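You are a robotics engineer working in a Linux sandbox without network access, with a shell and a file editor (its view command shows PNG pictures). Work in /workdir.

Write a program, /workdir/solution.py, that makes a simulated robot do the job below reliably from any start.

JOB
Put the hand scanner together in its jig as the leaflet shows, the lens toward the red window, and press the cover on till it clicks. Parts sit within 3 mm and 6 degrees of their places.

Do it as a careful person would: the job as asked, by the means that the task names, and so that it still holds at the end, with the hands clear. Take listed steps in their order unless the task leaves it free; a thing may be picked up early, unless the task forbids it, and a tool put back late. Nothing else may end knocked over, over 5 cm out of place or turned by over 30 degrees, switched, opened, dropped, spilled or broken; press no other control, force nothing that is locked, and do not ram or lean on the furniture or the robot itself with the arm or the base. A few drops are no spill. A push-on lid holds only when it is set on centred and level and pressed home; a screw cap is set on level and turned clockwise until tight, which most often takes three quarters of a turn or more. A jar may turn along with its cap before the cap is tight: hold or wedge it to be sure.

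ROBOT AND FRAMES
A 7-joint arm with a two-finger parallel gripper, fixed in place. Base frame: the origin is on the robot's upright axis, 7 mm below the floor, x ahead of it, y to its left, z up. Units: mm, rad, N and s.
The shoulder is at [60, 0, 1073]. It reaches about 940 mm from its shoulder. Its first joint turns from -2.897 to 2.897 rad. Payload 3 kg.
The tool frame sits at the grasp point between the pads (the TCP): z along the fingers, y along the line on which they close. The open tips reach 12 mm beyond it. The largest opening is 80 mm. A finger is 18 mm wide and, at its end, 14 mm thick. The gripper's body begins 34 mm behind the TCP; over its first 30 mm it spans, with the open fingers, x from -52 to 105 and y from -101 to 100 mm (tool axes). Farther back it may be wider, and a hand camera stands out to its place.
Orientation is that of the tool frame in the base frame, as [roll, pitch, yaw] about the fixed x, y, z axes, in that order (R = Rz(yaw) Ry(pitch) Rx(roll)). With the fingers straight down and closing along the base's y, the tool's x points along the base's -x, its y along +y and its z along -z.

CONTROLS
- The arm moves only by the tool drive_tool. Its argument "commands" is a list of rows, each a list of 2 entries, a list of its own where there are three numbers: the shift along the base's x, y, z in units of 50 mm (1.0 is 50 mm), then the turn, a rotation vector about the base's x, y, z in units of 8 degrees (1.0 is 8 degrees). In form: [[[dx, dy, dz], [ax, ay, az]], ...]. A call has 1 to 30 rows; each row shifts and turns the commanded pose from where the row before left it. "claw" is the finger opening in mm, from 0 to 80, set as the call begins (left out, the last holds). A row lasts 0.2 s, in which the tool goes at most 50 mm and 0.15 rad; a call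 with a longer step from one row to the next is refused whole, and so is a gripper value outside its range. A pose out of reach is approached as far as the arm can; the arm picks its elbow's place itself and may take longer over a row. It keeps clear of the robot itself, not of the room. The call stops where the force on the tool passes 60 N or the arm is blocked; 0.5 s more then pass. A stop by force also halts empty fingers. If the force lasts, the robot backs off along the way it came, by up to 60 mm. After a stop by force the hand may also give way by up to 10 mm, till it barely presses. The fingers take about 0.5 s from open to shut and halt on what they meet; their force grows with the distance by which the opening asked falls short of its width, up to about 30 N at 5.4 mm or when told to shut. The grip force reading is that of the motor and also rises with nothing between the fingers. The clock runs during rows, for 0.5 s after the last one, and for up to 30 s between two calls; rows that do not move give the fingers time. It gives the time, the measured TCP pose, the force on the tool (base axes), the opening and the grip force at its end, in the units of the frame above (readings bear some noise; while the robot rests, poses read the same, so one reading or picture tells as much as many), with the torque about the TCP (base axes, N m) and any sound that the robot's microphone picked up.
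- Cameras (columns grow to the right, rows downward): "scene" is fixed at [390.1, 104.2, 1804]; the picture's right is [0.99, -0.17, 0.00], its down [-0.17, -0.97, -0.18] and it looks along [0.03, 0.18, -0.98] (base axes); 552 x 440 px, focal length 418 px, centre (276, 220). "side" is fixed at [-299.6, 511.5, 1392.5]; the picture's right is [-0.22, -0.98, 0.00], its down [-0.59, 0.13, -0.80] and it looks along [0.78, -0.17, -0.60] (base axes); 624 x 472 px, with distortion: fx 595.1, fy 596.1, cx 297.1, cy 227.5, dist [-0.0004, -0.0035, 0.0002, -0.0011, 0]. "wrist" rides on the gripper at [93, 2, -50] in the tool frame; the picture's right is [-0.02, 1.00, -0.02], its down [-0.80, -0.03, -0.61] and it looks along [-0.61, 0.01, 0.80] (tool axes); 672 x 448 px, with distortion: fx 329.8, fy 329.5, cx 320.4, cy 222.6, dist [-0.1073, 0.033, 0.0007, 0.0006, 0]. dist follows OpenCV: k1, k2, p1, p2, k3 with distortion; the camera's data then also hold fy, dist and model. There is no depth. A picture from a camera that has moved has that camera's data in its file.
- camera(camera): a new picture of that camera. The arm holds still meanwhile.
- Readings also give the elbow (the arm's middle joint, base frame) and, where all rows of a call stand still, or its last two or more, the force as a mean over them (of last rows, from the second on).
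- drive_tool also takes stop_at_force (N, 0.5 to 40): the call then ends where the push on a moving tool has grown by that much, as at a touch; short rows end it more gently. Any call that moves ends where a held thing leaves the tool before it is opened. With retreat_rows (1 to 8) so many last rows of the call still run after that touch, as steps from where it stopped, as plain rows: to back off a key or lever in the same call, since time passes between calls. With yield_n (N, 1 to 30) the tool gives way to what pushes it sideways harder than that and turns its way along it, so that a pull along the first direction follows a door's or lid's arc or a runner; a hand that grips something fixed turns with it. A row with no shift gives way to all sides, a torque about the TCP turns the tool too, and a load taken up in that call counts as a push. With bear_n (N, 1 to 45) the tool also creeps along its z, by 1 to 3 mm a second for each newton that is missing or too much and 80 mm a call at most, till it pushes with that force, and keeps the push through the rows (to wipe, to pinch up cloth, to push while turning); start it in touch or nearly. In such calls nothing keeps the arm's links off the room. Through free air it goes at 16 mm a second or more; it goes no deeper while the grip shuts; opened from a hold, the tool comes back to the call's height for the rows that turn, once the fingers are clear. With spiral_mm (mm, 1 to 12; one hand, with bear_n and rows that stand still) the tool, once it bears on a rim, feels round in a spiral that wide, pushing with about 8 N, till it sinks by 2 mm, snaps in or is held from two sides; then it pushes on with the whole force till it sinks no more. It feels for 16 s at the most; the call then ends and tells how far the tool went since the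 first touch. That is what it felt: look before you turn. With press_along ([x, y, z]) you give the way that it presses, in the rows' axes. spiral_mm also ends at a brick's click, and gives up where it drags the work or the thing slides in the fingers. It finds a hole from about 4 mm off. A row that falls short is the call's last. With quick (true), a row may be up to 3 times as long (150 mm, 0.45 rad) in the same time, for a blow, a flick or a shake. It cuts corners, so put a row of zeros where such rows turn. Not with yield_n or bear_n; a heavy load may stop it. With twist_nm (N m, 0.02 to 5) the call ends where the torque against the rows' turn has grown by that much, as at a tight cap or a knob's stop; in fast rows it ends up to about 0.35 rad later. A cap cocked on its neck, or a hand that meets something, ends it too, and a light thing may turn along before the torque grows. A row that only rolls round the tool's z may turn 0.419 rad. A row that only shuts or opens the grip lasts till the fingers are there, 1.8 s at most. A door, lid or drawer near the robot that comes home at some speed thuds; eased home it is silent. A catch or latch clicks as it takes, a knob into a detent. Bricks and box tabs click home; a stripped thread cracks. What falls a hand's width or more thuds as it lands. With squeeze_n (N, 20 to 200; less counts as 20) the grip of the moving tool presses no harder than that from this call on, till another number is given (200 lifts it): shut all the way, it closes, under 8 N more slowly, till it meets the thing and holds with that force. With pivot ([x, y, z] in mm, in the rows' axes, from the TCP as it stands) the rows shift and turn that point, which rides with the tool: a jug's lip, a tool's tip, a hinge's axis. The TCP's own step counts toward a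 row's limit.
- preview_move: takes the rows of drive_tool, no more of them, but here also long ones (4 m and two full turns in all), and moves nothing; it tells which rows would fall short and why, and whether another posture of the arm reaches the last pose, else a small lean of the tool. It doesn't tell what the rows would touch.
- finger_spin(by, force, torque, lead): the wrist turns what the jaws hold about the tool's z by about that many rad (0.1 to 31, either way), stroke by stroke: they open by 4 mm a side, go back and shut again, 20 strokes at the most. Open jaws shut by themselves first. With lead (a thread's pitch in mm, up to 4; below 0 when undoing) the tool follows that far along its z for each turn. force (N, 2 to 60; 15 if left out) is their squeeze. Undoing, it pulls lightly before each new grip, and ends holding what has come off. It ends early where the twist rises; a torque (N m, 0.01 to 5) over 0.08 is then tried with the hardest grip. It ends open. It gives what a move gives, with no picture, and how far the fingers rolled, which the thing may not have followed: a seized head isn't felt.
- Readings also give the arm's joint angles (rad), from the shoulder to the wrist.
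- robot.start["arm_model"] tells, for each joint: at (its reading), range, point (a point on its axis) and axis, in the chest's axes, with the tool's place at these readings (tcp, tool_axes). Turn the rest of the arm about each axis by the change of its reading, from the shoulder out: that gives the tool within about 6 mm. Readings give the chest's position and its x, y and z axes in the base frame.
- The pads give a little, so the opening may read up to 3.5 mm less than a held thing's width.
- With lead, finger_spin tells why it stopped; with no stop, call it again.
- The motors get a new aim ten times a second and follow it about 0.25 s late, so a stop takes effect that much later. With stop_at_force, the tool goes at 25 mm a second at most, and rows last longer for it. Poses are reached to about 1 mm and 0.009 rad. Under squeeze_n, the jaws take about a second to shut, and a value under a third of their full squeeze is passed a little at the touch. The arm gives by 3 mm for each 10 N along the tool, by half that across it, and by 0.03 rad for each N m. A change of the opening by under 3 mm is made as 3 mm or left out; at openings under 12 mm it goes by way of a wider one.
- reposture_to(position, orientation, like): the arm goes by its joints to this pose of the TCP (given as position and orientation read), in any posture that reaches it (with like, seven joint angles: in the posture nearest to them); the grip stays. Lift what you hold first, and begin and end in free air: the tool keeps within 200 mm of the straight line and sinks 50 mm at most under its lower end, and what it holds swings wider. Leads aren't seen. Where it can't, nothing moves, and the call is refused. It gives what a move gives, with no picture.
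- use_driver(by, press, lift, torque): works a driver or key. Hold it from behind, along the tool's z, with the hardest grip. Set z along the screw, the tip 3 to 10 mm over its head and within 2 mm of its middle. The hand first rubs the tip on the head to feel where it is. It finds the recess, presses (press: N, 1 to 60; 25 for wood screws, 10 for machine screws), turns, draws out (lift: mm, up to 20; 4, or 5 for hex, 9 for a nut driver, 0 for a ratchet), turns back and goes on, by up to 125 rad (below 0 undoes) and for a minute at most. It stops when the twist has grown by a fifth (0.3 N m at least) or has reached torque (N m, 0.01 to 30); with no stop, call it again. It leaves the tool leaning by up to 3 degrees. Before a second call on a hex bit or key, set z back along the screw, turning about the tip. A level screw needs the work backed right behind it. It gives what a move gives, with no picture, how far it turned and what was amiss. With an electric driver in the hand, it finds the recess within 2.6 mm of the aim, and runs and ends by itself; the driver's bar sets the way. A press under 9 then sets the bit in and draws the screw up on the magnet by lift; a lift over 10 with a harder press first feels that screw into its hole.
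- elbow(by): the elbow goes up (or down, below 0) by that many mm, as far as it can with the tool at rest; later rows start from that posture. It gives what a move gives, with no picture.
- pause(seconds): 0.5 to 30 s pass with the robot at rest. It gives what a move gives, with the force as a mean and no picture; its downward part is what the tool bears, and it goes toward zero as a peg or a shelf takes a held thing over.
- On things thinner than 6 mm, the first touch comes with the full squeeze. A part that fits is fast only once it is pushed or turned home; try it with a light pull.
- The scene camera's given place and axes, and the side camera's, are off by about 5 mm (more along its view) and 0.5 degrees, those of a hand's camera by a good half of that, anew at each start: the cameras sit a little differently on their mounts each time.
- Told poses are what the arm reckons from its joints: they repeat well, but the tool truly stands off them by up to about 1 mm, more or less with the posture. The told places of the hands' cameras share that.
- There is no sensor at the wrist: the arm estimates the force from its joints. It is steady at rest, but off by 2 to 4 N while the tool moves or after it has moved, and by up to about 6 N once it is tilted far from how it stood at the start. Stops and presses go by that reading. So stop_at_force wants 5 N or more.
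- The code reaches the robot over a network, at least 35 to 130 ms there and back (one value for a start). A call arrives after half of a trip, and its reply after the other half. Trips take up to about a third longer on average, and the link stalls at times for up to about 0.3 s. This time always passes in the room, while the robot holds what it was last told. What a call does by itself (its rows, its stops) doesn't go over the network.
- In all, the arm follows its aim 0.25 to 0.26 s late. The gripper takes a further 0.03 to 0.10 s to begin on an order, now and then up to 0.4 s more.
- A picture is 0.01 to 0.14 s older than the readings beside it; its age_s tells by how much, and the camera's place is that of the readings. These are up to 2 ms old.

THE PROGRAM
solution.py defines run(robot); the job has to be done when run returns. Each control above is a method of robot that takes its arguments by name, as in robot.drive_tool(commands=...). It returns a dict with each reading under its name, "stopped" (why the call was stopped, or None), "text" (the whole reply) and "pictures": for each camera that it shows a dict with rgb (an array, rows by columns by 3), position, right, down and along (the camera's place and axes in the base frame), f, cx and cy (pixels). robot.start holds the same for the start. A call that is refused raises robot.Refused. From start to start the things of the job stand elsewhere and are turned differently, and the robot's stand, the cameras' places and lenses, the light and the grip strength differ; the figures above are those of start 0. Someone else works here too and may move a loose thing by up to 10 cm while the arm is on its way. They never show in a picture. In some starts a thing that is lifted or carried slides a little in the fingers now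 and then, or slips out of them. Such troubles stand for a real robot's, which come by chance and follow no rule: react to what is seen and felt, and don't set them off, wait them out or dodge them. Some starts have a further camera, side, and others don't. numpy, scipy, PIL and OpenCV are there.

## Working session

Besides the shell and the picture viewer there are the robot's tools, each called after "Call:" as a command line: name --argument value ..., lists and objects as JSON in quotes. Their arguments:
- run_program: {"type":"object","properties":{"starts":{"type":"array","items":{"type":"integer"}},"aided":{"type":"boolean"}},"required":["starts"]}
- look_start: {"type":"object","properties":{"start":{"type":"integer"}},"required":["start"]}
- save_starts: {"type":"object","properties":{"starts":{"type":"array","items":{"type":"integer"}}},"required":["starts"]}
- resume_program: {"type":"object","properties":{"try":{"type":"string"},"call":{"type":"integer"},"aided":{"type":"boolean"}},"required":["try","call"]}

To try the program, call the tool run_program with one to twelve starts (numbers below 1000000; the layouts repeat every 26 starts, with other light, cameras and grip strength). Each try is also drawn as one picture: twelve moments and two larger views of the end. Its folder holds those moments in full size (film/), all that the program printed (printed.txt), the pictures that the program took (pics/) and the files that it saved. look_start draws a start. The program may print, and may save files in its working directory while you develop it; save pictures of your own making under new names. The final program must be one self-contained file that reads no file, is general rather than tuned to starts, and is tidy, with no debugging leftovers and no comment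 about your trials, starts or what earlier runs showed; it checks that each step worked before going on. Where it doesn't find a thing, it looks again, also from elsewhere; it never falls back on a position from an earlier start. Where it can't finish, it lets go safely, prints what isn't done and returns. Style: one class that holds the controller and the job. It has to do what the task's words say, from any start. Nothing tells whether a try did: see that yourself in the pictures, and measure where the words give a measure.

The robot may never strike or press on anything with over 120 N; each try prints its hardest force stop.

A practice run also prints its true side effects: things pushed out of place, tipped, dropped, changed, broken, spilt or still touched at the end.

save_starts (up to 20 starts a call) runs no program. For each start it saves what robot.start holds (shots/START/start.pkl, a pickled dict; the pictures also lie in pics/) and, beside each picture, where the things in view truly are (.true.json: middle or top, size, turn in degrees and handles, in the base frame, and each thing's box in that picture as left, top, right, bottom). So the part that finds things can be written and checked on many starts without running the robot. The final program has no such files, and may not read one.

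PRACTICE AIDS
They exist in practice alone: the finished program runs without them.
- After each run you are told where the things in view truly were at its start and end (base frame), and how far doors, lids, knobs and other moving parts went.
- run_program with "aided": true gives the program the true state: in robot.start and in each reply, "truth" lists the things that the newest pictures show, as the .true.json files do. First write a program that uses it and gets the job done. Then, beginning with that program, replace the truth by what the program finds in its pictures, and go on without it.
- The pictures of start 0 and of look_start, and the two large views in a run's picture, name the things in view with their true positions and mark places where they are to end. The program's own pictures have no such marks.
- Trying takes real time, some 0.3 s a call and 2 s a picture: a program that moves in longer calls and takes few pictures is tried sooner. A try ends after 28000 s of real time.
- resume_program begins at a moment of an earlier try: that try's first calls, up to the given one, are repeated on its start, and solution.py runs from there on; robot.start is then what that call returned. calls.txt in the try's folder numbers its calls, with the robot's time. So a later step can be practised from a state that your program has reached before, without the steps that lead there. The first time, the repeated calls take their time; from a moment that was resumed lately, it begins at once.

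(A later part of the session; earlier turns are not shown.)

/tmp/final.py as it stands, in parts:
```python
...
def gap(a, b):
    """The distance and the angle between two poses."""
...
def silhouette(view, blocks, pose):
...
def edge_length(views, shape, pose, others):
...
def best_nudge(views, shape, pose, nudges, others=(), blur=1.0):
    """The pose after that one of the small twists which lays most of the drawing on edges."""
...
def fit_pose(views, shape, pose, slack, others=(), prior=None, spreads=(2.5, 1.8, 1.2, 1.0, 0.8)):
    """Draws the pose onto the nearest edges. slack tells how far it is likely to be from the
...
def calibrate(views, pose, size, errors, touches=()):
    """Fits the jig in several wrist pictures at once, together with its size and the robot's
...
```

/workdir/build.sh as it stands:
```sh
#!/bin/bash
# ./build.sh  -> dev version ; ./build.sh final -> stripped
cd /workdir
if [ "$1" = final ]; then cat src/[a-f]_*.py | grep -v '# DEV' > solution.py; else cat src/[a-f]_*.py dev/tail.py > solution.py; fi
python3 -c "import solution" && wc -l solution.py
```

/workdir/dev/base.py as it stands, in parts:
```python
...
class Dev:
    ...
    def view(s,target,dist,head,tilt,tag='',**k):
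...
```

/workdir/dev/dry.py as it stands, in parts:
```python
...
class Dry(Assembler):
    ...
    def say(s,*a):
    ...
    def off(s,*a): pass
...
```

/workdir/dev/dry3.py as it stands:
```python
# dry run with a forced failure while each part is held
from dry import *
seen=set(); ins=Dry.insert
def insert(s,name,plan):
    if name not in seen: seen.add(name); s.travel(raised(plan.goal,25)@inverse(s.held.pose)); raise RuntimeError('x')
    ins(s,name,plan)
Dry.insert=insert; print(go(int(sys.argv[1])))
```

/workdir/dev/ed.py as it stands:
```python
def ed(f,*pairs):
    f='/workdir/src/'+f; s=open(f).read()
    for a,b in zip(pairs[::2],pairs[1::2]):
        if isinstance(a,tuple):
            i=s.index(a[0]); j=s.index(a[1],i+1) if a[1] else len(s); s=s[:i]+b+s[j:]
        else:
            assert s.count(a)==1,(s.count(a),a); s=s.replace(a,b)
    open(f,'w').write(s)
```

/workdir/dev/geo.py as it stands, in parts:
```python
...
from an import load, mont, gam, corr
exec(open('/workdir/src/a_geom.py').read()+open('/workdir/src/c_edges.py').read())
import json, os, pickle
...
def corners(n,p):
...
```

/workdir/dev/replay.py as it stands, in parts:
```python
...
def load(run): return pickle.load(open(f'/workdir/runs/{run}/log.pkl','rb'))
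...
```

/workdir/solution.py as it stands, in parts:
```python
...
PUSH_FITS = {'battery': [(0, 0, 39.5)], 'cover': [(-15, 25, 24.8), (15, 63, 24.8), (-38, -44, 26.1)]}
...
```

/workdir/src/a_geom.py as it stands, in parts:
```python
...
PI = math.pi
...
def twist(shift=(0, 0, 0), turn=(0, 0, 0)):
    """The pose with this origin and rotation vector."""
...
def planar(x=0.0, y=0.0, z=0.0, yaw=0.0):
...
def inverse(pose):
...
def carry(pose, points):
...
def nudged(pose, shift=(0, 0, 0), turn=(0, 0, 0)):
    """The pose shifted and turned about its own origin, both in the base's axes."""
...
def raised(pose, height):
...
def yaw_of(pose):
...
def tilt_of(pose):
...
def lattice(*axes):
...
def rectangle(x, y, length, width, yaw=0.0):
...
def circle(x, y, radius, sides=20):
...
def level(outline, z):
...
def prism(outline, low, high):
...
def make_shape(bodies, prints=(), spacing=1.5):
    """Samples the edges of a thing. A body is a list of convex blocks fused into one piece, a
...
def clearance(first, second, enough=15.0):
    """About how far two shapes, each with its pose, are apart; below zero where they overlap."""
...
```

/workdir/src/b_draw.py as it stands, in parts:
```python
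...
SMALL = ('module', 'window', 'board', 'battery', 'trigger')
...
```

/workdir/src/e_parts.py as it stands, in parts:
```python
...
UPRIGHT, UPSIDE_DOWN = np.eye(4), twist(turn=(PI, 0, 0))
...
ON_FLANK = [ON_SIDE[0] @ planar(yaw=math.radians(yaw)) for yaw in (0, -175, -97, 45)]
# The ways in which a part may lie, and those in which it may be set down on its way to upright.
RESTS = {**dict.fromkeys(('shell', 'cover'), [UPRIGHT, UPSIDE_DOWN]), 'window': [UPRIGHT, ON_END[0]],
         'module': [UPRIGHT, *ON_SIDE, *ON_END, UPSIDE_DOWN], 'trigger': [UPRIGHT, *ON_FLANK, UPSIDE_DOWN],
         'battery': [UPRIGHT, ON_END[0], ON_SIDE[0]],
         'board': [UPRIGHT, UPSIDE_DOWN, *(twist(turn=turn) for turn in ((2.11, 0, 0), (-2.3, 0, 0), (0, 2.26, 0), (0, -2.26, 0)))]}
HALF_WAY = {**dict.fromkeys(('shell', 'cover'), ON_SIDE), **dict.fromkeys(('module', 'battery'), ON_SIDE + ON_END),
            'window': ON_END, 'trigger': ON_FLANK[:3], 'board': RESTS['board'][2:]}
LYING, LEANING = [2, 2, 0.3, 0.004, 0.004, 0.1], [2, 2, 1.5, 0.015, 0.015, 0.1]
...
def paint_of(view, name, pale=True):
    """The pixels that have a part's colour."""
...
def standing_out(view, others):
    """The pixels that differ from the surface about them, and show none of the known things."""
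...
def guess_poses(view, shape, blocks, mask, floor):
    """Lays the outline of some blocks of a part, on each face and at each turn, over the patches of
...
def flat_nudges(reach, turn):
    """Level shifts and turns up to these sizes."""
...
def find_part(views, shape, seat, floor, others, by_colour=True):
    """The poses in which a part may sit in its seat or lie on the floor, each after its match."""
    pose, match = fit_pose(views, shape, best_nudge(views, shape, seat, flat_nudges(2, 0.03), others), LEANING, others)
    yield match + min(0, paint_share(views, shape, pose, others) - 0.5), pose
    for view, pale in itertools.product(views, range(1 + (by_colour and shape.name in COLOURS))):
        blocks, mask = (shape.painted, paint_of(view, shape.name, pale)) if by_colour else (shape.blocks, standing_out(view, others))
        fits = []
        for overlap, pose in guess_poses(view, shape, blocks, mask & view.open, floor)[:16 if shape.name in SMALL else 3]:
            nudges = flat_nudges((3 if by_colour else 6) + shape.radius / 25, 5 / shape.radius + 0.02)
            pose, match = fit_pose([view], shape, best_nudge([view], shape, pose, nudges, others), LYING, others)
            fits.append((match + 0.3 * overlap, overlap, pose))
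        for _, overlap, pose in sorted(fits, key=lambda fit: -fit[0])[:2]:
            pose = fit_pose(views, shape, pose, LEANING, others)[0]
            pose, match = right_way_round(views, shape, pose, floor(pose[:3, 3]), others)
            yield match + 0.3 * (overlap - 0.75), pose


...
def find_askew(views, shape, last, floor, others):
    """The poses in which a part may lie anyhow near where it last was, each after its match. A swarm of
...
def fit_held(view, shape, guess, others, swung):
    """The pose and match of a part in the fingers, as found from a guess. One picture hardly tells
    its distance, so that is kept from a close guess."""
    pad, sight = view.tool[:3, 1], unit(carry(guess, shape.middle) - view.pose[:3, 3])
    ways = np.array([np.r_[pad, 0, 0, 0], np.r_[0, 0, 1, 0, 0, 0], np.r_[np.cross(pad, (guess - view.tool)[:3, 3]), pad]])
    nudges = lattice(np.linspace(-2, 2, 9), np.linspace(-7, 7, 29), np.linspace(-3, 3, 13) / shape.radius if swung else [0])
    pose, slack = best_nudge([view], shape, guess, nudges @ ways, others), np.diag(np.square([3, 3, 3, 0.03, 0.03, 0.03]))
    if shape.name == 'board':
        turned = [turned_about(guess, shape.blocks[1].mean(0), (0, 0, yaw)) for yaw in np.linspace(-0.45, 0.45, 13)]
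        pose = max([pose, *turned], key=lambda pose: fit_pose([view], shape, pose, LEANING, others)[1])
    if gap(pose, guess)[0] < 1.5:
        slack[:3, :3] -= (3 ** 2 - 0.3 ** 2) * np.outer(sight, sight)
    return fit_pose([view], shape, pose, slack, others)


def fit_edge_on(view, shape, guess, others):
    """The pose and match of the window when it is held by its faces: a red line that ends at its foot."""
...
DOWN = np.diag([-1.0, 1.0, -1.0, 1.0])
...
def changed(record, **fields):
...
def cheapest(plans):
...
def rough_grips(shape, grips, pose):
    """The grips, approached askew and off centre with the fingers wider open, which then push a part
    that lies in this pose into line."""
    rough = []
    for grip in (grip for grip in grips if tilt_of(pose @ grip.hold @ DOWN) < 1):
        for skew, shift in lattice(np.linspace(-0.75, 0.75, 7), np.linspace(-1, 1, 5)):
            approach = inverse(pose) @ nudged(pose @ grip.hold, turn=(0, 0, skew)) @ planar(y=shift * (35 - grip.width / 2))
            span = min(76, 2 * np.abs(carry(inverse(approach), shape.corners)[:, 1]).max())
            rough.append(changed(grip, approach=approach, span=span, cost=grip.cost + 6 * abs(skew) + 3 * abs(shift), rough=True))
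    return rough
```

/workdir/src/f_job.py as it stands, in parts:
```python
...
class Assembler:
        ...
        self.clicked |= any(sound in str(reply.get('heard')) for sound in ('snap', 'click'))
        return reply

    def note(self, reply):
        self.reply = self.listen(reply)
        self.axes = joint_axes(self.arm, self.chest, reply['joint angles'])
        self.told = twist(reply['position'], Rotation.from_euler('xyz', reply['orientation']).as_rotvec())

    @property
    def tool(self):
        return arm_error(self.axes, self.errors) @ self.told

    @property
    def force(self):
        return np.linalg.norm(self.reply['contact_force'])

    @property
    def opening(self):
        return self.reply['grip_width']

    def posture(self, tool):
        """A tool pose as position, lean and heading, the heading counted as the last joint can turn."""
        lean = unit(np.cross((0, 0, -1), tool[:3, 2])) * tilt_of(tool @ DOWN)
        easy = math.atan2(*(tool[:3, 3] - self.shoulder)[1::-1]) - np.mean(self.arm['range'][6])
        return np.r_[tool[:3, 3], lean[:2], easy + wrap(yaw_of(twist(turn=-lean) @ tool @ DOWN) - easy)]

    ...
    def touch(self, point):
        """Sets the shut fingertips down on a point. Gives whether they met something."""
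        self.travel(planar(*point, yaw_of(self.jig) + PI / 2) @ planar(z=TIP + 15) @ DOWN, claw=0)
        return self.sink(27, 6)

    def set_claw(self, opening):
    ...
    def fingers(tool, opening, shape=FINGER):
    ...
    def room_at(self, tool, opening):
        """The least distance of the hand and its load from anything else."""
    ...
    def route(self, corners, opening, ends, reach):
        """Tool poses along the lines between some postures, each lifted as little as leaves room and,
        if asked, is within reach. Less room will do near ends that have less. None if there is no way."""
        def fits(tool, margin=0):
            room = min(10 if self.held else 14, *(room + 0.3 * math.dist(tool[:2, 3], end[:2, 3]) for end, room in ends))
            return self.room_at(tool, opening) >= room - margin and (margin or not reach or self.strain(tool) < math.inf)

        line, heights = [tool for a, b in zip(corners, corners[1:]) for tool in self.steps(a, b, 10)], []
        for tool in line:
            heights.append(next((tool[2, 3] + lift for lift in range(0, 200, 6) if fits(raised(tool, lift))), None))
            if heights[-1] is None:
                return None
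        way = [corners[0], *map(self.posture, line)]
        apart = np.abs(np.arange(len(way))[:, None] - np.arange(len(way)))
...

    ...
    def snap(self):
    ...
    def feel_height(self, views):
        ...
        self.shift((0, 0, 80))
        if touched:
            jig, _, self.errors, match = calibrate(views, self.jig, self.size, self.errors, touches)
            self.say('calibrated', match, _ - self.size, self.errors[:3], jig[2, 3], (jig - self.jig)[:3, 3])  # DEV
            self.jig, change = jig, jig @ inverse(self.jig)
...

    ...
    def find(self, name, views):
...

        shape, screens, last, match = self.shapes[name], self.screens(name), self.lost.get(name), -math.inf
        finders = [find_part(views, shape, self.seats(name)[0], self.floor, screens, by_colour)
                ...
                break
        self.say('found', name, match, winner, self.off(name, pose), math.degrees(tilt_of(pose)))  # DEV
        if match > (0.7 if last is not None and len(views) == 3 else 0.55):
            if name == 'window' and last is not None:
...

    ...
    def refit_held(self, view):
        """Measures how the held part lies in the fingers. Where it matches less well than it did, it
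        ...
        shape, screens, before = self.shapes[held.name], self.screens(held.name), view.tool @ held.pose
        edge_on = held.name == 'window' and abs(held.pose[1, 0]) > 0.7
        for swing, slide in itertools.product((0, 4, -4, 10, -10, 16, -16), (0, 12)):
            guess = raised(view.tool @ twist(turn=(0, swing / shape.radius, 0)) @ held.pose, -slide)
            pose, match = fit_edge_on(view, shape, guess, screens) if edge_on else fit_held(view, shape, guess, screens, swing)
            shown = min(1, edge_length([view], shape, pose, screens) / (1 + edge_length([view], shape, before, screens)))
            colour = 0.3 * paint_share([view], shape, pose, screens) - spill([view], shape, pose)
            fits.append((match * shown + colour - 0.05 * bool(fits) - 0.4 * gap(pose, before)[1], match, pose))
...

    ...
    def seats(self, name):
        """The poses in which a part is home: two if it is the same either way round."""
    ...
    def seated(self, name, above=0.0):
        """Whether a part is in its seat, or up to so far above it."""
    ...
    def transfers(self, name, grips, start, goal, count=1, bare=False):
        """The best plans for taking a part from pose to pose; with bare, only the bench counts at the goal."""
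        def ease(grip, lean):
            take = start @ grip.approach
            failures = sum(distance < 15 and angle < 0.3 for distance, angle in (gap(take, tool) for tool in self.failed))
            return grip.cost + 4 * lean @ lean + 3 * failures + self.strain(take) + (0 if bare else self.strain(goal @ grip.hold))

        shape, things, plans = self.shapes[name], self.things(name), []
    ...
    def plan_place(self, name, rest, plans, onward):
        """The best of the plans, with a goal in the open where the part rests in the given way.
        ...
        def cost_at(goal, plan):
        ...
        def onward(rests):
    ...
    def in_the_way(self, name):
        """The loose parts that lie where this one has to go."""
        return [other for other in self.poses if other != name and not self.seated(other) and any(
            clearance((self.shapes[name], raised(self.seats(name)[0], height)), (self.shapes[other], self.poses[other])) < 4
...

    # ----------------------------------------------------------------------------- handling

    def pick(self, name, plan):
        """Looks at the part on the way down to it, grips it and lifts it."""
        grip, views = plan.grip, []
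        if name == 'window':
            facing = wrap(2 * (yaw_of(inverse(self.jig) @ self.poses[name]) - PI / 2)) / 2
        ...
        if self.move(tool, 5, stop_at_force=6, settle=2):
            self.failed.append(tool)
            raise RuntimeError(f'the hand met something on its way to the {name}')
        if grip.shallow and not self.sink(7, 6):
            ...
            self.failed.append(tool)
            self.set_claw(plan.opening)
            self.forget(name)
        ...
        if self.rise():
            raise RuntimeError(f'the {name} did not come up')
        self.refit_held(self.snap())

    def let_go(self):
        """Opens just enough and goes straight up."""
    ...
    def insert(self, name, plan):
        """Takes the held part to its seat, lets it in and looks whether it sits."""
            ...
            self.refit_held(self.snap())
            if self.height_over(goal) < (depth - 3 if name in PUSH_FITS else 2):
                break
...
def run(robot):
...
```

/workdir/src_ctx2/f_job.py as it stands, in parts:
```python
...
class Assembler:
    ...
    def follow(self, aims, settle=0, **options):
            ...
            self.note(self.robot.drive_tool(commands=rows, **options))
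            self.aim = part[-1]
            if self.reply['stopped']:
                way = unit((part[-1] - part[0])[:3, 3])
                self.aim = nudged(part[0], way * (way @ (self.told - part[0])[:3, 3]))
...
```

```bash
cd /workdir; export OMP_NUM_THREADS=1 OPENBLAS_NUM_THREADS=1; python3 - <<'E'
import sys; sys.path.insert(0,'dev')
from ed import ed
ed('f_job.py',
'''        """Looks at the part on the way down to it, grips it and lifts it."""
        grip, views = plan.grip, []
''','''        """Looks at the part on the way down to it, grips it and lifts it. Till then the grip counts as failed."""
        grip, views = plan.grip, []
        self.failed.append(self.poses[name] @ grip.approach)
''',
'''            self.failed.append(tool)
            raise RuntimeError(f'the hand met''','''            raise RuntimeError(f'the hand met''',
'''            self.failed.append(tool)
            self.set_claw(plan.opening)''','''            self.set_claw(plan.opening)''',
'''            raise RuntimeError(f'the {name} did not come up')
        self.refit_held(self.snap())
''','''            raise RuntimeError(f'the {name} did not come up')
        self.refit_held(self.snap())
        self.failed.pop()
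''',
"(depth - 3 if name in PUSH_FITS else 2):","(depth - 3 if name in PUSH_FITS else 2 if plan.drop else 3.5):")
E
cat dev/mkstate.py; python3 dev/mkstate.py 028_start58 185 battery; ./build.sh; cd dev; python3 dry.py 6 7; cd ..; echo RESUME=True >> solution.py
```

```text
# mkstate.py RUN N [pressed...] -> dev/resume.pkl ; then: ./build.sh; echo RESUME=True >> solution.py; resume_program
from replay import *
run,n=sys.argv[1],int(sys.argv[2]); a,L=state(run,n+1)
if 'first' in L: first=L['first']
else:
    def only(b):
        def adv(name): raise End
        b.advance=adv
    b,_=replay(run,60,only=only); first=b.poses; a.fixtures,a.bench=b.fixtures,b.bench
pickle.dump(dict(start=L['start'],jig=a.jig,size=a.size,errors=a.errors,white=a.white,fixtures=a.fixtures,bench=a.bench,poses={**first,**a.poses},pressed=set(sys.argv[3:])),open('/workdir/dev/resume.pkl','wb'))
1981 solution.py
6 Done: the scanner is 15s | drag trigger 4.92 100 38.97 1.88
7 Done: the scanner is 10s | aside board 24.22
```

Call:
resume_program --try "028_start58" --call 185 --aided true

```text
start 58: the program ran to its end; ended at 630 s after 94 calls; force stops 0; side effects: none; picture: runs/029_start58/film.png
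truly, at the start (base frame, mm): lower scanner shell middle [283.0, 566.0, 755.0], turned 15.0 degrees; silver scan module middle [62.0, 700.0, 758.0], turned -129.0 degrees; blue battery pack middle [170.0, 650.0, 758.0], turned 96.0 degrees; red scanner window middle [650.0, 298.0, 763.0], turned 66.0 degrees; green circuit board middle [636.0, 256.0, 748.0], turned 170.0 degrees; teal scanner trigger middle [786.0, 497.0, 753.0], turned -90.0 degrees; scanner cover middle [541.0, 411.0, 752.0], turned -29.0 degrees
truly, at the end (base frame, mm): lower scanner shell middle [422.0, 513.0, 763.0], turned -32.0 degrees; silver scan module middle [476.0, 546.0, 768.0], turned -32.0 degrees; blue battery pack middle [372.0, 497.0, 769.0], turned -46.0 degrees; red scanner window middle [498.0, 531.0, 769.0], turned 147.0 degrees; green circuit board middle [437.0, 569.0, 775.0], turned -32.0 degrees; teal scanner trigger middle [420.0, 522.0, 770.0], turned -46.0 degrees; scanner cover middle [422.0, 513.0, 783.0], turned -32.0 degrees; scanner leaflet middle [570.0, 630.0, 878.0], turned -35.0 degrees; light switch rocker middle [762.0, 585.0, 1193.0], turned to 7.0 degrees (shut -7.0, open 7.0)
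truly, parts that move: brown order box inner wall turns from 90 (shut) to 0 (open) degrees: -0 at the start, -0 to -0 on the way, -0 at the end; brown order box wall top turns from 90 (shut) to 0 (open) degrees: -0 at the start, -0 to -0 on the way, -0 at the end; brown order box front wall turns from 90 (shut) to 0 (open) degrees: -0 at the start, -0 to -0 on the way, -0 at the end; brown order box left front ear turns from 90 (shut) to 0 (open) degrees: -0 at the start, -0 to -0 on the way, -0 at the end; brown order box right front ear turns from 90 (shut) to 0 (open) degrees: -0 at the start, -0 to -0 on the way, -0 at the end; light switch rocker turns from -7 (shut) to 7 (open) degrees: 7 at the start, 7 to 7 on the way, 7 at the end
Trouble: the arm did not get where it was sent (out of reach).
Trouble: the arm did not get where it was sent (out of reach).
Trouble: the arm did not get where it was sent (out of reach).
Trouble: the arm did not get where it was sent (out of reach).
Trouble: the arm did not get where it was sent (out of reach).
Trouble: the arm did not get where it was sent (out of reach).
Trouble: the arm did not get where it was sent (out of reach).
Done: the scanner is together.
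```

```bash
cd /workdir; grep -v "refit\|held\|still\|tight\|TROUBLE" runs/029_start58/say.txt | cut -c1-190 | head -24; cd dev; python3 - <<'E'
from replay import *
L=load('029_start58')
for n,(c,k,o) in enumerate(L['calls'][:26],1):
    if c!='camera': print(n,np.round(o['joint angles'],2).tolist(),o['elbow'])
print(L['start']['arm_model']['range'])
E
```

```text
1 aside trigger 25.74 [205.6 -44.8 -0.0] 20.25 True 50.30 0.00
2   !! out of reach, approached as far as the arm can: row 30 (row 30: joint 2, 7 at its end (1 is at the shoulder); short by 14.0 mm and 0.035 rad)
3 aside trigger 28.74 [205.6 -44.8 -0.0] 20.25 True 50.30 0.00
4   !! out of reach, approached as far as the arm can: row 1 (row 1: joint 2, 7 at its end (1 is at the shoulder); short by 6.0 mm and 0.017 rad)
5 aside trigger 31.74 [205.6 -44.8 -0.0] 20.25 True 50.30 0.00
6   !! out of reach, approached as far as the arm can: row 2 (row 2: joint 2, 7 at its end (1 is at the shoulder); short by 8.0 mm and 0.035 rad)
7 aside trigger 34.74 [205.6 -44.8 -0.0] 20.25 True 50.30 0.00
8   !! out of reach, approached as far as the arm can: row 2 (row 2: joint 2, 7 at its end (1 is at the shoulder); short by 8.0 mm and 0.035 rad)
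9 aside trigger 37.74 [205.6 -44.8 -0.0] 20.25 True 50.30 0.00
10   !! out of reach, approached as far as the arm can: row 1 (row 1: joint 2, 7 at its end (1 is at the shoulder); short by 4.0 mm and 0.017 rad)
11 aside trigger 40.74 [205.6 -44.8 -0.0] 20.25 True 50.30 0.00
12   !! out of reach, approached as far as the arm can: row 1 (row 1: joint 2, 7 at its end (1 is at the shoulder); short by 4.0 mm and 0.017 rad)
13 aside trigger 43.74 [205.6 -44.8 -0.0] 20.25 True 50.30 0.00
14   !! out of reach, approached as far as the arm can: row 2 (row 2: joint 2, 7 at its end (1 is at the shoulder); short by 3.0 mm and 0.017 rad)
15 drag trigger 4.80 100 38.97 1.78
17 touch 1.63 [-1.5 1.4 1.7]
20 dragged 1.76 [-0.2 0.9 4.4]
27 found trigger 0.88 0 [true [0.2 1.1 -0.1] 0.8 0] 0.89
27 PLAN trigger 4.32 20.25 38.25 0 [17.9 -6.1 28.0] 0.00 166.23
35 grip 20.20 20.25 20.80 [-0.2 0.7 -0.1]
42 aimed [0.2 0.1 17.5] [0.0 -0.0 0.2]
43 lowered [0.1 0.5 0.2] True [0.8 -0.5 1.1]
50 sits trigger [[-0.1 0.2 -0.5]] 2.71 True [true [0.2 1.0 0.5] 0.4 4]
54 PLAN cover 1.93 41.22 59.22 0 [-27.7 -14.5 16.7] 0.00 76.02
1 [1.02, 0.38, -0.02, 2.12, 0.0, 0.64, -0.91] [163.1, 165.0, 1334.8]
2 [-0.19, 1.73, 1.6, 1.15, -1.34, 0.74, -3.64] [381.9, 22.0, 1025.9]
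3 [-0.19, 1.73, 1.6, 1.15, -1.34, 0.74, -3.64] [382.1, 23.0, 1026.0]
4 [-0.19, 1.73, 1.6, 1.15, -1.34, 0.74, -3.64] [382.0, 23.1, 1025.0]
5 [-0.19, 1.73, 1.6, 1.15, -1.34, 0.74, -3.64] [382.0, 23.1, 1025.0]
6 [-0.18, 1.73, 1.59, 1.15, -1.35, 0.73, -3.64] [381.9, 24.1, 1026.1]
7 [-0.18, 1.73, 1.59, 1.15, -1.35, 0.73, -3.64] [381.9, 24.1, 1026.1]
8 [-0.18, 1.73, 1.59, 1.15, -1.35, 0.71, -3.64] [382.0, 24.0, 1025.0]
9 [-0.18, 1.73, 1.59, 1.15, -1.35, 0.71, -3.64] [382.0, 24.0, 1025.0]
10 [-0.18, 1.73, 1.59, 1.15, -1.35, 0.71, -3.64] [382.0, 24.0, 1025.0]
11 [-0.18, 1.73, 1.59, 1.15, -1.35, 0.71, -3.64] [382.0, 24.0, 1025.0]
12 [-0.18, 1.73, 1.59, 1.15, -1.35, 0.71, -3.65] [382.0, 25.0, 1024.0]
13 [-0.18, 1.73, 1.59, 1.15, -1.35, 0.71, -3.65] [382.0, 25.0, 1024.0]
14 [-0.18, 1.72, 1.59, 1.15, -1.35, 0.71, -3.65] [382.0, 24.1, 1025.8]
15 [-0.18, 1.72, 1.59, 1.15, -1.35, 0.71, -3.65] [382.0, 24.1, 1025.8]
16 [0.16, 1.54, 0.92, 0.81, -0.99, 0.46, -1.73] [362.7, 114.9, 1030.9]
17 [0.19, 1.59, 0.92, 0.74, -0.97, 0.46, -1.77] [356.9, 124.0, 1016.2]
18 [0.19, 1.59, 0.92, 0.74, -0.97, 0.46, -1.77] [357.0, 123.1, 1016.2]
19 [-0.08, 1.3, 0.74, 1.35, -1.14, 0.2, -1.45] [384.2, 28.9, 1099.0]
20 [-0.1, 1.27, 0.72, 1.4, -1.16, 0.18, -1.42] [383.9, 21.1, 1108.2]
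21 [-0.15, 1.18, 0.77, 1.48, -1.12, 0.22, -1.43] [378.9, 10.0, 1140.1]
22 [0.27, 1.06, 0.59, 0.96, -0.54, 1.25, 0.16] [345.8, 126.1, 1168.9]
24 [-0.02, 1.05, 0.79, 1.21, -0.6, 1.01, -0.69] [364.2, 51.1, 1180.0]
26 [0.24, 1.1, 0.64, 0.9, -0.59, 1.29, -0.26] [350.1, 123.0, 1158.0]
[[-2.86234, 2.86234], [-1.72788, 1.72788], [-2.86234, 2.86234], [0.10472, 3.03687], [-2.86234, 2.86234], [-0.57596, 3.12414], [-3.64774, 2.07694]]
```

```bash
cd /workdir; python3 - <<'E'
import sys; sys.path.insert(0,'dev')
from ed import ed
ed('f_job.py',
'''            failures = sum(distance < 15 and angle < 0.3 for distance, angle in (gap(take, tool) for tool in self.failed))
            return grip.cost + 4 * lean @ lean + 3 * failures + self.strain(take) + (0 if bare else self.strain(goal @ grip.hold))
''','''            failures = sum(np.less(gap(take, tool), (15, 0.3)).all() for tool in self.failed)
            strain = self.strain(take) + (0 if bare else self.strain(goal @ grip.hold))
            return grip.cost + 4 * lean @ lean + 3 * failures ** 2 + strain
''')
E
cat > dev/lint.py <<'E'
import ast,re,subprocess,collections
s=subprocess.run("cat /workdir/src/[a-f]_*.py | grep -v '# DEV'",shell=True,capture_output=True,text=True).stdout
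t=ast.parse(s); words=collections.Counter(re.findall(r'\w+',s))
for n in ast.walk(t):
    if isinstance(n,ast.FunctionDef):
        if words[n.name]<2: print('unused def',n.name)
        st={x.id for x in ast.walk(n) if isinstance(x,ast.Name) and isinstance(x.ctx,ast.Store)}|{a.arg for a in n.args.args}
        ld={x.id for x in ast.walk(n) if isinstance(x,ast.Name) and isinstance(x.ctx,ast.Load)}
        if st-ld-{'_'}: print('unused',n.name,st-ld-{'_'})
for n in t.body:
    if isinstance(n,(ast.Assign,ast.Import,ast.ImportFrom)):
        for x in ast.walk(n):
            nm=x.id if isinstance(x,ast.Name) and isinstance(x.ctx,ast.Store) else (x.asname or x.name) if isinstance(x,ast.alias) else None
            if nm and words[nm]<2: print('unused global',nm)
st={x.attr for x in ast.walk(t) if isinstance(x,ast.Attribute) and isinstance(x.ctx,ast.Store)}|{k.arg for x in ast.walk(t) if isinstance(x,ast.Call) and getattr(x.func,'id','')=='Record' for k in x.keywords}
print('unread attrs',st-{x.attr for x in ast.walk(t) if isinstance(x,ast.Attribute) and isinstance(x.ctx,ast.Load)}-{None})
for l in s.split('\n'):
    if len(l)>120: print(l)
E
python3 dev/lint.py
```

```text
unused def run
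unused def __init__
unused feel_height {'match'}
unread attrs set()
        hidden[near] = (np.minimum(leave, np.linalg.norm(eye - points[near], axis=1)[:, None]) > np.maximum(enter, 0)).any(1)
                     [np.vstack([level(rectangle(0, 9, 20, 15), -8), level(rectangle(0, 15, 22, 27), -36)])]], spacing=2.5)
WRIST = make_shape([[np.vstack([prism(circle(0, 0, 56, 12), -100, 50), level(circle(0, 0, 36, 12), -130)])[:, [0, 2, 1]]]], spacing=15)
         'board': [UPRIGHT, UPSIDE_DOWN, *(twist(turn=turn) for turn in ((2.11, 0, 0), (-2.3, 0, 0), (0, 2.26, 0), (0, -2.26, 0)))]}
        return (saturation < 0.42) & ((value < 0.25) | ((np.abs(hue - 230) < 40) & (saturation > 0.04) & (value < 0.72)))
        mask &= ~ndimage.binary_dilation(silhouette(view, shape.blocks[shape.name in ('jig', 'tray'):], pose), iterations=3)
            readings.append([cv2.matchTemplate(picture, way, cv2.TM_CCOEFF_NORMED).max() for way in (words, cv2.flip(words, -1))])
        blocks, mask = (shape.painted, paint_of(view, shape.name, pale)) if by_colour else (shape.blocks, standing_out(view, others))
        for overlap, pose in guess_poses(view, shape, blocks, mask & view.open, floor)[:16 if shape.name in SMALL else 3]:
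    axes = [np.arange(*span, step) for span in ((x - reach, x + reach), (y - reach, y + reach), (floor - step, floor + 95))]
    turns = Rotation.from_rotvec(chance.normal(0, 1.2 if small else (0.1, 0.1, 0.5), (count, 3))).as_matrix() @ last[:3, :3]
        places[gains > 0], turns[gains > 0], scores = trial[0][gains > 0], trial[1][gains > 0], scores + np.maximum(gains, 0)
    guesses += [twist(places[i], Rotation.from_matrix(turns[i]).as_rotvec()) @ twist(-centre) for i in np.argsort(-scores)]
    ways = np.array([np.r_[pad, 0, 0, 0], np.r_[0, 0, 1, 0, 0, 0], np.r_[np.cross(pad, (guess - view.tool)[:3, 3]), pad]])
    nudges = lattice(np.linspace(-2, 2, 9), np.linspace(-7, 7, 29), np.linspace(-3, 3, 13) / shape.radius if swung else [0])
    pose, slack = best_nudge([view], shape, guess, nudges @ ways, others), np.diag(np.square([3, 3, 3, 0.03, 0.03, 0.03]))
    return fit_pose([view], shape, pose @ planar(z=heights[(np.cumsum(votes) - 0.5 * np.abs(heights)).argmax()]), slack, others)
            'board': knob + [((0, 0, 1.4), turn, width, (18, 0.9), [0], 3) for turn, width in (((0, 0, 0), 36.7), (across, 39.1))],
            approach = inverse(pose) @ nudged(pose @ grip.hold, turn=(0, 0, skew)) @ planar(y=shift * (35 - grip.width / 2))
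            rough.append(changed(grip, approach=approach, span=span, cost=grip.cost + 6 * abs(skew) + 3 * abs(shift), rough=True))
            self.aim, stopped = part[-1], self.reply['stopped'] or 'out of reach' * ('out of reach' in self.reply['text'])
            room = min(10 if self.held else 14, *(room + 0.3 * math.dist(tool[:2, 3], end[:2, 3]) for end, room in ends))
            return self.room_at(tool, opening) >= room - margin and (margin or not reach or self.strain(tool) < math.inf)
            tool = planar(yaw=yaw_of(self.jig) + PI / 2 + heading + turn) @ twist(turn=(0, pitch - tilt - steeper, 0)) @ DOWN
        spot = max(spots, key=lambda spot: self.room_at(planar(*spot, yaw_of(self.jig) + PI / 2) @ planar(z=28) @ DOWN, 0))
            pose, match = fit_edge_on(view, shape, guess, screens) if edge_on else fit_held(view, shape, guess, screens, swing)
            shown = min(1, edge_length([view], shape, pose, screens) / (1 + edge_length([view], shape, before, screens)))
        return np.linalg.norm(miss / (2.5, 2.5, 3)) < 1 and gap(seat, pose)[1] < math.radians((5 if name in SMALL else 1.5) + above / 3)
        swept = [finger for opening in np.arange(grip.width + 2, grip.span, 12) for finger in self.fingers(tool, opening)]
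        return cheapest(plan for seat in self.seats(name) for plan in self.transfers(name, self.grips[name], start, seat))
                    plan = cheapest(Record(**{**vars(plan), 'cost': cost_at(goal, plan), 'goal': goal}) for plan in plans)
            halves = [(rest, turnings(start, rest, 25), onward([UPRIGHT])) for rest in HALF_WAY[name] if tilt_of(start) > 0.5]
        near = min(corners[corners[:, 2] > corners[:, 2].max() - 1], key=lambda corner: math.dist(corner, self.shoulder))
            clearance((self.shapes[name], raised(self.seats(name)[0], height)), (self.shapes[other], self.poses[other])) < 4
        plan = self.plan_place(self.held.name, pose, [Record(cost=0, grip=grip, start=pose, goal=pose)], lambda goal: gap(goal, pose)[1])
```

```bash
cd /workdir; export OMP_NUM_THREADS=1 OPENBLAS_NUM_THREADS=1; cp -r src src_ctx7; grep -n "hidden\[near\] = " -B3 src/a_geom.py; grep -n "rectangle(0, 9, 20, 15)" -B3 -A8 src/b_draw.py; python3 - <<'E'
import sys; sys.path.insert(0,'dev')
from ed import ed
ed('a_geom.py',
"""        hidden[near] = (np.minimum(leave, np.linalg.norm(eye - points[near], axis=1)[:, None]) > np.maximum(enter, 0)).any(1)
""","""        lengths = np.linalg.norm(eye - points[near], axis=1, keepdims=True)
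        hidden[near] = (np.minimum(leave, lengths) > np.maximum(enter, 0)).any(1)
""")
ed('b_draw.py',
"level(rectangle(0, 15, 22, 27), -36)])]], spacing=2.5)","level(rectangle(0, 15, 22, 27), -36)])]],\n                    spacing=2.5)",
"WRIST = make_shape([[np.vstack([prism(circle(0, 0, 56, 12), -100, 50), level(circle(0, 0, 36, 12), -130)])[:, [0, 2, 1]]]], spacing=15)",
"WRIST = make_shape([[np.vstack([prism(circle(0, 0, 56, 12), -100, 50),\n                                level(circle(0, 0, 36, 12), -130)])[:, [0, 2, 1]]]], spacing=15)")
ed('e_parts.py',
"""# The ways in which a part may lie,""","""ON_BUZZER = [twist(turn=turn) for turn in ((2.11, 0, 0), (-2.3, 0, 0), (0, 2.26, 0), (0, -2.26, 0))]
# The ways in which a part may lie,""",
"""ON_SIDE[0]],
         'board': [UPRIGHT, UPSIDE_DOWN, *(twist(turn=turn) for turn in ((2.11, 0, 0), (-2.3, 0, 0), (0, 2.26, 0), (0, -2.26, 0)))]}""",
"""ON_SIDE[0]], 'board': [UPRIGHT, UPSIDE_DOWN, *ON_BUZZER]}""",
"RESTS['board'][2:]","ON_BUZZER",
"""        return (saturation < 0.42) & ((value < 0.25) | ((np.abs(hue - 230) < 40) & (saturation > 0.04) & (value < 0.72)))
""","""        slate = (np.abs(hue - 230) < 40) & (saturation > 0.04) & (value < 0.72)
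        return (saturation < 0.42) & ((value < 0.25) | slate)
""",
"""        mask &= ~ndimage.binary_dilation(silhouette(view, shape.blocks[shape.name in ('jig', 'tray'):], pose), iterations=3)
""","""        blocks = shape.blocks[1:] if shape.name in ('jig', 'tray') else shape.blocks
        mask &= ~ndimage.binary_dilation(silhouette(view, blocks, pose), iterations=3)
""",
".max() for way in (words, cv2.flip(words, -1))])",".max()\n                             for way in (words, cv2.flip(words, -1))])",
("        blocks, mask = (shape.painted, paint_of","            nudges = flat_nudges((3 if"),
"""        mask = paint_of(view, shape.name, pale) if by_colour else standing_out(view, others)
        guesses, fits = guess_poses(view, shape, shape.painted if by_colour else shape.blocks, mask & view.open, floor), []
        for overlap, pose in guesses[:16 if shape.name in SMALL else 3]:
""".replace("        guesses, fits = guess_poses(view, shape, shape.painted if by_colour else shape.blocks, mask & view.open, floor), []\n","        guesses = guess_poses(view, shape, shape.painted if by_colour else shape.blocks, mask & view.open, floor)\n        fits = []\n"),
"""    axes = [np.arange(*span, step) for span in ((x - reach, x + reach), (y - reach, y + reach), (floor - step, floor + 95))]
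""","""    axes = [x + np.arange(-reach, reach, step), y + np.arange(-reach, reach, step), floor + np.arange(-step, 95, step)]
""",
"""    turns = Rotation.from_rotvec(chance.normal(0, 1.2 if small else (0.1, 0.1, 0.5), (count, 3))).as_matrix() @ last[:3, :3]
""","""    tumbles = chance.normal(0, 1.2 if small else (0.1, 0.1, 0.5), (count, 3))
    turns = Rotation.from_rotvec(tumbles).as_matrix() @ last[:3, :3]
""",
"""        places[gains > 0], turns[gains > 0], scores = trial[0][gains > 0], trial[1][gains > 0], scores + np.maximum(gains, 0)
""","""        places[gains > 0], turns[gains > 0] = trial[0][gains > 0], trial[1][gains > 0]
        scores += np.maximum(gains, 0)
""",
" @ twist(-centre) for i in np.argsort(-scores)]"," @ twist(-centre)\n                for i in np.argsort(-scores)]",
("    ways = np.array([np.r_[pad, 0, 0, 0]","    if shape.name == 'board':\n        turned"),
"""    ways = [(*pad, 0, 0, 0), (0, 0, 1, 0, 0, 0), (*np.cross(pad, (guess - view.tool)[:3, 3]), *pad)]
    swings = np.linspace(-3, 3, 13) / shape.radius if swung else [0]
    nudges = lattice(np.linspace(-2, 2, 9), np.linspace(-7, 7, 29), swings) @ ways
    pose, slack = best_nudge([view], shape, guess, nudges, others), np.diag(np.square([3, 3, 3, 0.03, 0.03, 0.03]))
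""",
"""    return fit_pose([view], shape, pose @ planar(z=heights[(np.cumsum(votes) - 0.5 * np.abs(heights)).argmax()]), slack, others)
""","""    foot = heights[(np.cumsum(votes) - 0.5 * np.abs(heights)).argmax()]
    return fit_pose([view], shape, pose @ planar(z=foot), slack, others)
""",
"""knob + [((0, 0, 1.4), turn, width, (18, 0.9), [0], 3) for turn, width in (((0, 0, 0), 36.7), (across, 39.1))],""",
"""[*knob,
                      ((0, 0, 1.4), (0, 0, 0), 36.7, (18, 0.9), [0], 3),
                      ((0, 0, 1.4), across, 39.1, (18, 0.9), [0], 3)],""",
("            approach = inverse(pose) @ nudged(pose @ grip.hold","    return rough"),
"""            approach = inverse(pose) @ nudged(pose @ grip.hold, turn=(0, 0, skew))
            approach = approach @ planar(y=shift * (35 - grip.width / 2))
            span = min(76, 2 * np.abs(carry(inverse(approach), shape.corners)[:, 1]).max())
            cost = grip.cost + 6 * abs(skew) + 3 * abs(shift)
            rough.append(changed(grip, approach=approach, span=span, cost=cost, rough=True))
""")
ed('f_job.py',
"""            self.aim, stopped = part[-1], self.reply['stopped'] or 'out of reach' * ('out of reach' in self.reply['text'])
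""","""            self.aim = part[-1]
            stopped = self.reply['stopped'] or ('out of reach' if 'out of reach' in self.reply['text'] else '')
""",
("            room = min(10 if self.held else 14, *(room","        line, heights ="),
"""            near_ends = (room + 0.3 * math.dist(tool[:2, 3], end[:2, 3]) for end, room in ends)
            return (self.room_at(tool, opening) >= min(10 if self.held else 14, *near_ends) - margin
                    and (margin or not reach or self.strain(tool) < math.inf))

""",
"""            tool = planar(yaw=yaw_of(self.jig) + PI / 2 + heading + turn) @ twist(turn=(0, pitch - tilt - steeper, 0)) @ DOWN
""","""            tool = planar(yaw=self.ahead + heading + turn) @ twist(turn=(0, pitch - tilt - steeper, 0)) @ DOWN
""",
"planar(*spot, yaw_of(self.jig) + PI / 2) @ planar(z=28)","planar(*spot, self.ahead) @ planar(z=28)",
"planar(*point, yaw_of(self.jig) + PI / 2)","planar(*point, self.ahead)",
"""    def posture(self, tool):""",'''    @property
    def ahead(self):
        """The heading from the bench's front to its back."""
        return yaw_of(self.jig) + PI / 2

    def posture(self, tool):''',
"jig, _, self.errors, match = calibrate(views, self.jig, self.size, self.errors, touches)","jig, _, self.errors, _ = calibrate(views, self.jig, self.size, self.errors, touches)",
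"self.say('calibrated', match, _ - self.size, self.errors[:3]","self.say('calibrated', _, self.errors[:3]",
("            pose, match = fit_edge_on(view, shape, guess, screens) if","            colour = 0.3"),
"""            pose, match = (fit_edge_on(view, shape, guess, screens) if edge_on else
                           fit_held(view, shape, guess, screens, swing))
            shown = min(1, edge_length([view], shape, pose, screens) / (1 + length))
""",
"""abs(held.pose[1, 0]) > 0.7
""","""abs(held.pose[1, 0]) > 0.7
        length = edge_length([view], shape, before, screens)
""",
"""        return np.linalg.norm(miss / (2.5, 2.5, 3)) < 1 and gap(seat, pose)[1] < math.radians((5 if name in SMALL else 1.5) + above / 3)
""","""        play = math.radians((5 if name in SMALL else 1.5) + above / 3)
        return np.linalg.norm(miss / (2.5, 2.5, 3)) < 1 and gap(seat, pose)[1] < play
""",
"""        swept = [finger for opening in np.arange(grip.width + 2, grip.span, 12) for finger in self.fingers(tool, opening)]
""","""        openings = np.arange(grip.width + 2, grip.span, 12)
        swept = [finger for opening in openings for finger in self.fingers(tool, opening)]
""",
"""        return cheapest(plan for seat in self.seats(name) for plan in self.transfers(name, self.grips[name], start, seat))
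""","""        return cheapest(plan for seat in self.seats(name)
                        for plan in self.transfers(name, self.grips[name], start, seat))
""",
"Record(**{**vars(plan), 'cost': cost_at(goal, plan), 'goal': goal})","changed(plan, cost=cost_at(goal, plan), goal=goal)",
"onward([UPRIGHT])) for rest in HALF_WAY[name] if tilt_of(start) > 0.5]","onward([UPRIGHT]))\n                      for rest in HALF_WAY[name] if tilt_of(start) > 0.5]",
"""        near = min(corners[corners[:, 2] > corners[:, 2].max() - 1], key=lambda corner: math.dist(corner, self.shoulder))
""","""        top = corners[corners[:, 2] > corners[:, 2].max() - 1]
        near = min(top, key=lambda corner: math.dist(corner, self.shoulder))
""",
("        return [other for other in self.poses if other != name and not self.seated(other) and any(","    # ----------------------------------------------------------------------------- handling"),
"""        needed = [(self.shapes[name], raised(self.seats(name)[0], height)) for height in (0, 20)]
        return [other for other, pose in self.poses.items() if other != name and not self.seated(other)
                and any(clearance(space, (self.shapes[other], pose)) < 4 for space in needed)]

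""",
"""        plan = self.plan_place(self.held.name, pose, [Record(cost=0, grip=grip, start=pose, goal=pose)], lambda goal: gap(goal, pose)[1])
""","""        plan = Record(cost=0, grip=grip, start=pose, goal=pose)
        plan = self.plan_place(self.held.name, pose, [plan], lambda goal: gap(goal, pose)[1])
""",
("        shape, screens, last, match = self.shapes[name]","        if match > (0.7 if last"),
"""        def best_of(places, *known):
            return max([*known, *itertools.starmap(rated, places)], key=lambda place: place[0])

        shape, screens, last, seat = self.shapes[name], self.screens(name), self.lost.get(name), self.seats(name)[0]
        match, pose = best_of(find_part(views, shape, seat, self.floor, screens))
        if match <= 0.8 and name == 'module':
            match, pose = best_of(find_part(views, shape, seat, self.floor, screens, by_colour=False), (match, pose))
        if match <= 0.8 and last is not None and len(views) > 2:
            self.say('askew', name, match)  # DEV
            for count, place in enumerate(find_askew(views, shape, last, self.jig[2, 3], screens)):
                match, pose = best_of([place], (match, pose))
                if match > 0.8 and count >= 15:
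                    break
        self.say('found', name, match, self.off(name, pose), math.degrees(tilt_of(pose)))  # DEV
""")
E
python3 dev/lint.py; ./build.sh; cd dev; python3 dry.py 5 7; python3 dry3.py 2 | tail -3; python3 fnd.py 027_41:board:110 028_52:module:60 2>&1 | tail -5
```

```text
194-        meet = -outside / slope
195-        enter = np.maximum.reduceat(np.where(slope < 0, meet, 0), shape.starts, axis=1)
196-        leave = np.minimum.reduceat(np.where(slope > 0, meet, np.inf), shape.starts, axis=1)
197:        hidden[near] = (np.minimum(leave, np.linalg.norm(eye - points[near], axis=1)[:, None]) > np.maximum(enter, 0)).any(1)
105-FINGER_VEIL = make_shape([[prism(rectangle(0, 7, 23, 19), -11, 14),
106-                           np.vstack([level(rectangle(0, 9, 24, 18), -10), level(rectangle(0, 17, 30, 30), -45)])]])
107-FINGER = make_shape([[prism(rectangle(0, 7, 18, 14), -8, 12.5)],
108:                     [np.vstack([level(rectangle(0, 9, 20, 15), -8), level(rectangle(0, 15, 22, 27), -36)])]], spacing=2.5)
109-HAND = make_shape([[np.vstack([level(rectangle(0, 0, 40, 202), -34), prism(rectangle(0, 2, 64, 205), -100, -75)])],
110-                   [prism([(28, -86), (92, -82), (108, -56), (86, -40), (28, -68)], -13, 17)[:, [0, 2, 1]]],
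111-                   [prism(rectangle(-40, 0, 24, 52), -100, -45)],
112-                   [prism(rectangle(0, -45, 62, 92), -145, -100)], [prism(rectangle(0, 52, 30, 104), -127, -100)],
113-                   [prism(circle(0, 0, 47, 12), -155, -100)], [prism(circle(0, 0, 56, 12), -295, -155)]], spacing=10)
114-WRIST = make_shape([[np.vstack([prism(circle(0, 0, 56, 12), -100, 50), level(circle(0, 0, 36, 12), -130)])[:, [0, 2, 1]]]], spacing=15)
115-UPPER_ARM, FOREARM, FOREARM_KINK = 326.6, 392.8, 0.21
unused def run
unused def __init__
unread attrs set()
2015 solution.py
5 Done: the scanner is 9s | 
7 Done: the scanner is 11s | aside board 24.22
2 Done: the scanner is 15s | TROUBLE x
027_41:board:110
   0.85 [true [0.4 0.6 -0.3] -0.5 0] 0.43 5s
028_52:module:60
   0.47 7s
   0.47 [true [-0.0 0.9 0.7] -0.2 0] 0.33 15s
```

```bash
cd /workdir; grep -h "found" runs/02[78]*/say.txt | awk '$1>30{print $3,$4}' | sort | awk '{a[$1]=a[$1]" "$2} END{for(k in a) print k,a[k]}'
```

```text
battery  0.92 0.95 0.95 0.96 0.96 0.96 0.97 0.97 0.97 0.97
trigger  0.88 0.89 0.90 0.91
board  0.87 0.87 0.87 0.87 0.88 0.88 0.88 0.88 0.88 0.89 0.89 0.89 0.89 0.89 0.89 0.89 0.89 0.89 0.90 0.90 0.91 0.91 0.91 0.92 0.93
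module  0.79 0.80 0.80 0.84 0.84 0.84 0.85 0.89
shell  0.67 0.68 0.74 0.78 0.81
cover  0.83 0.87 0.90
```

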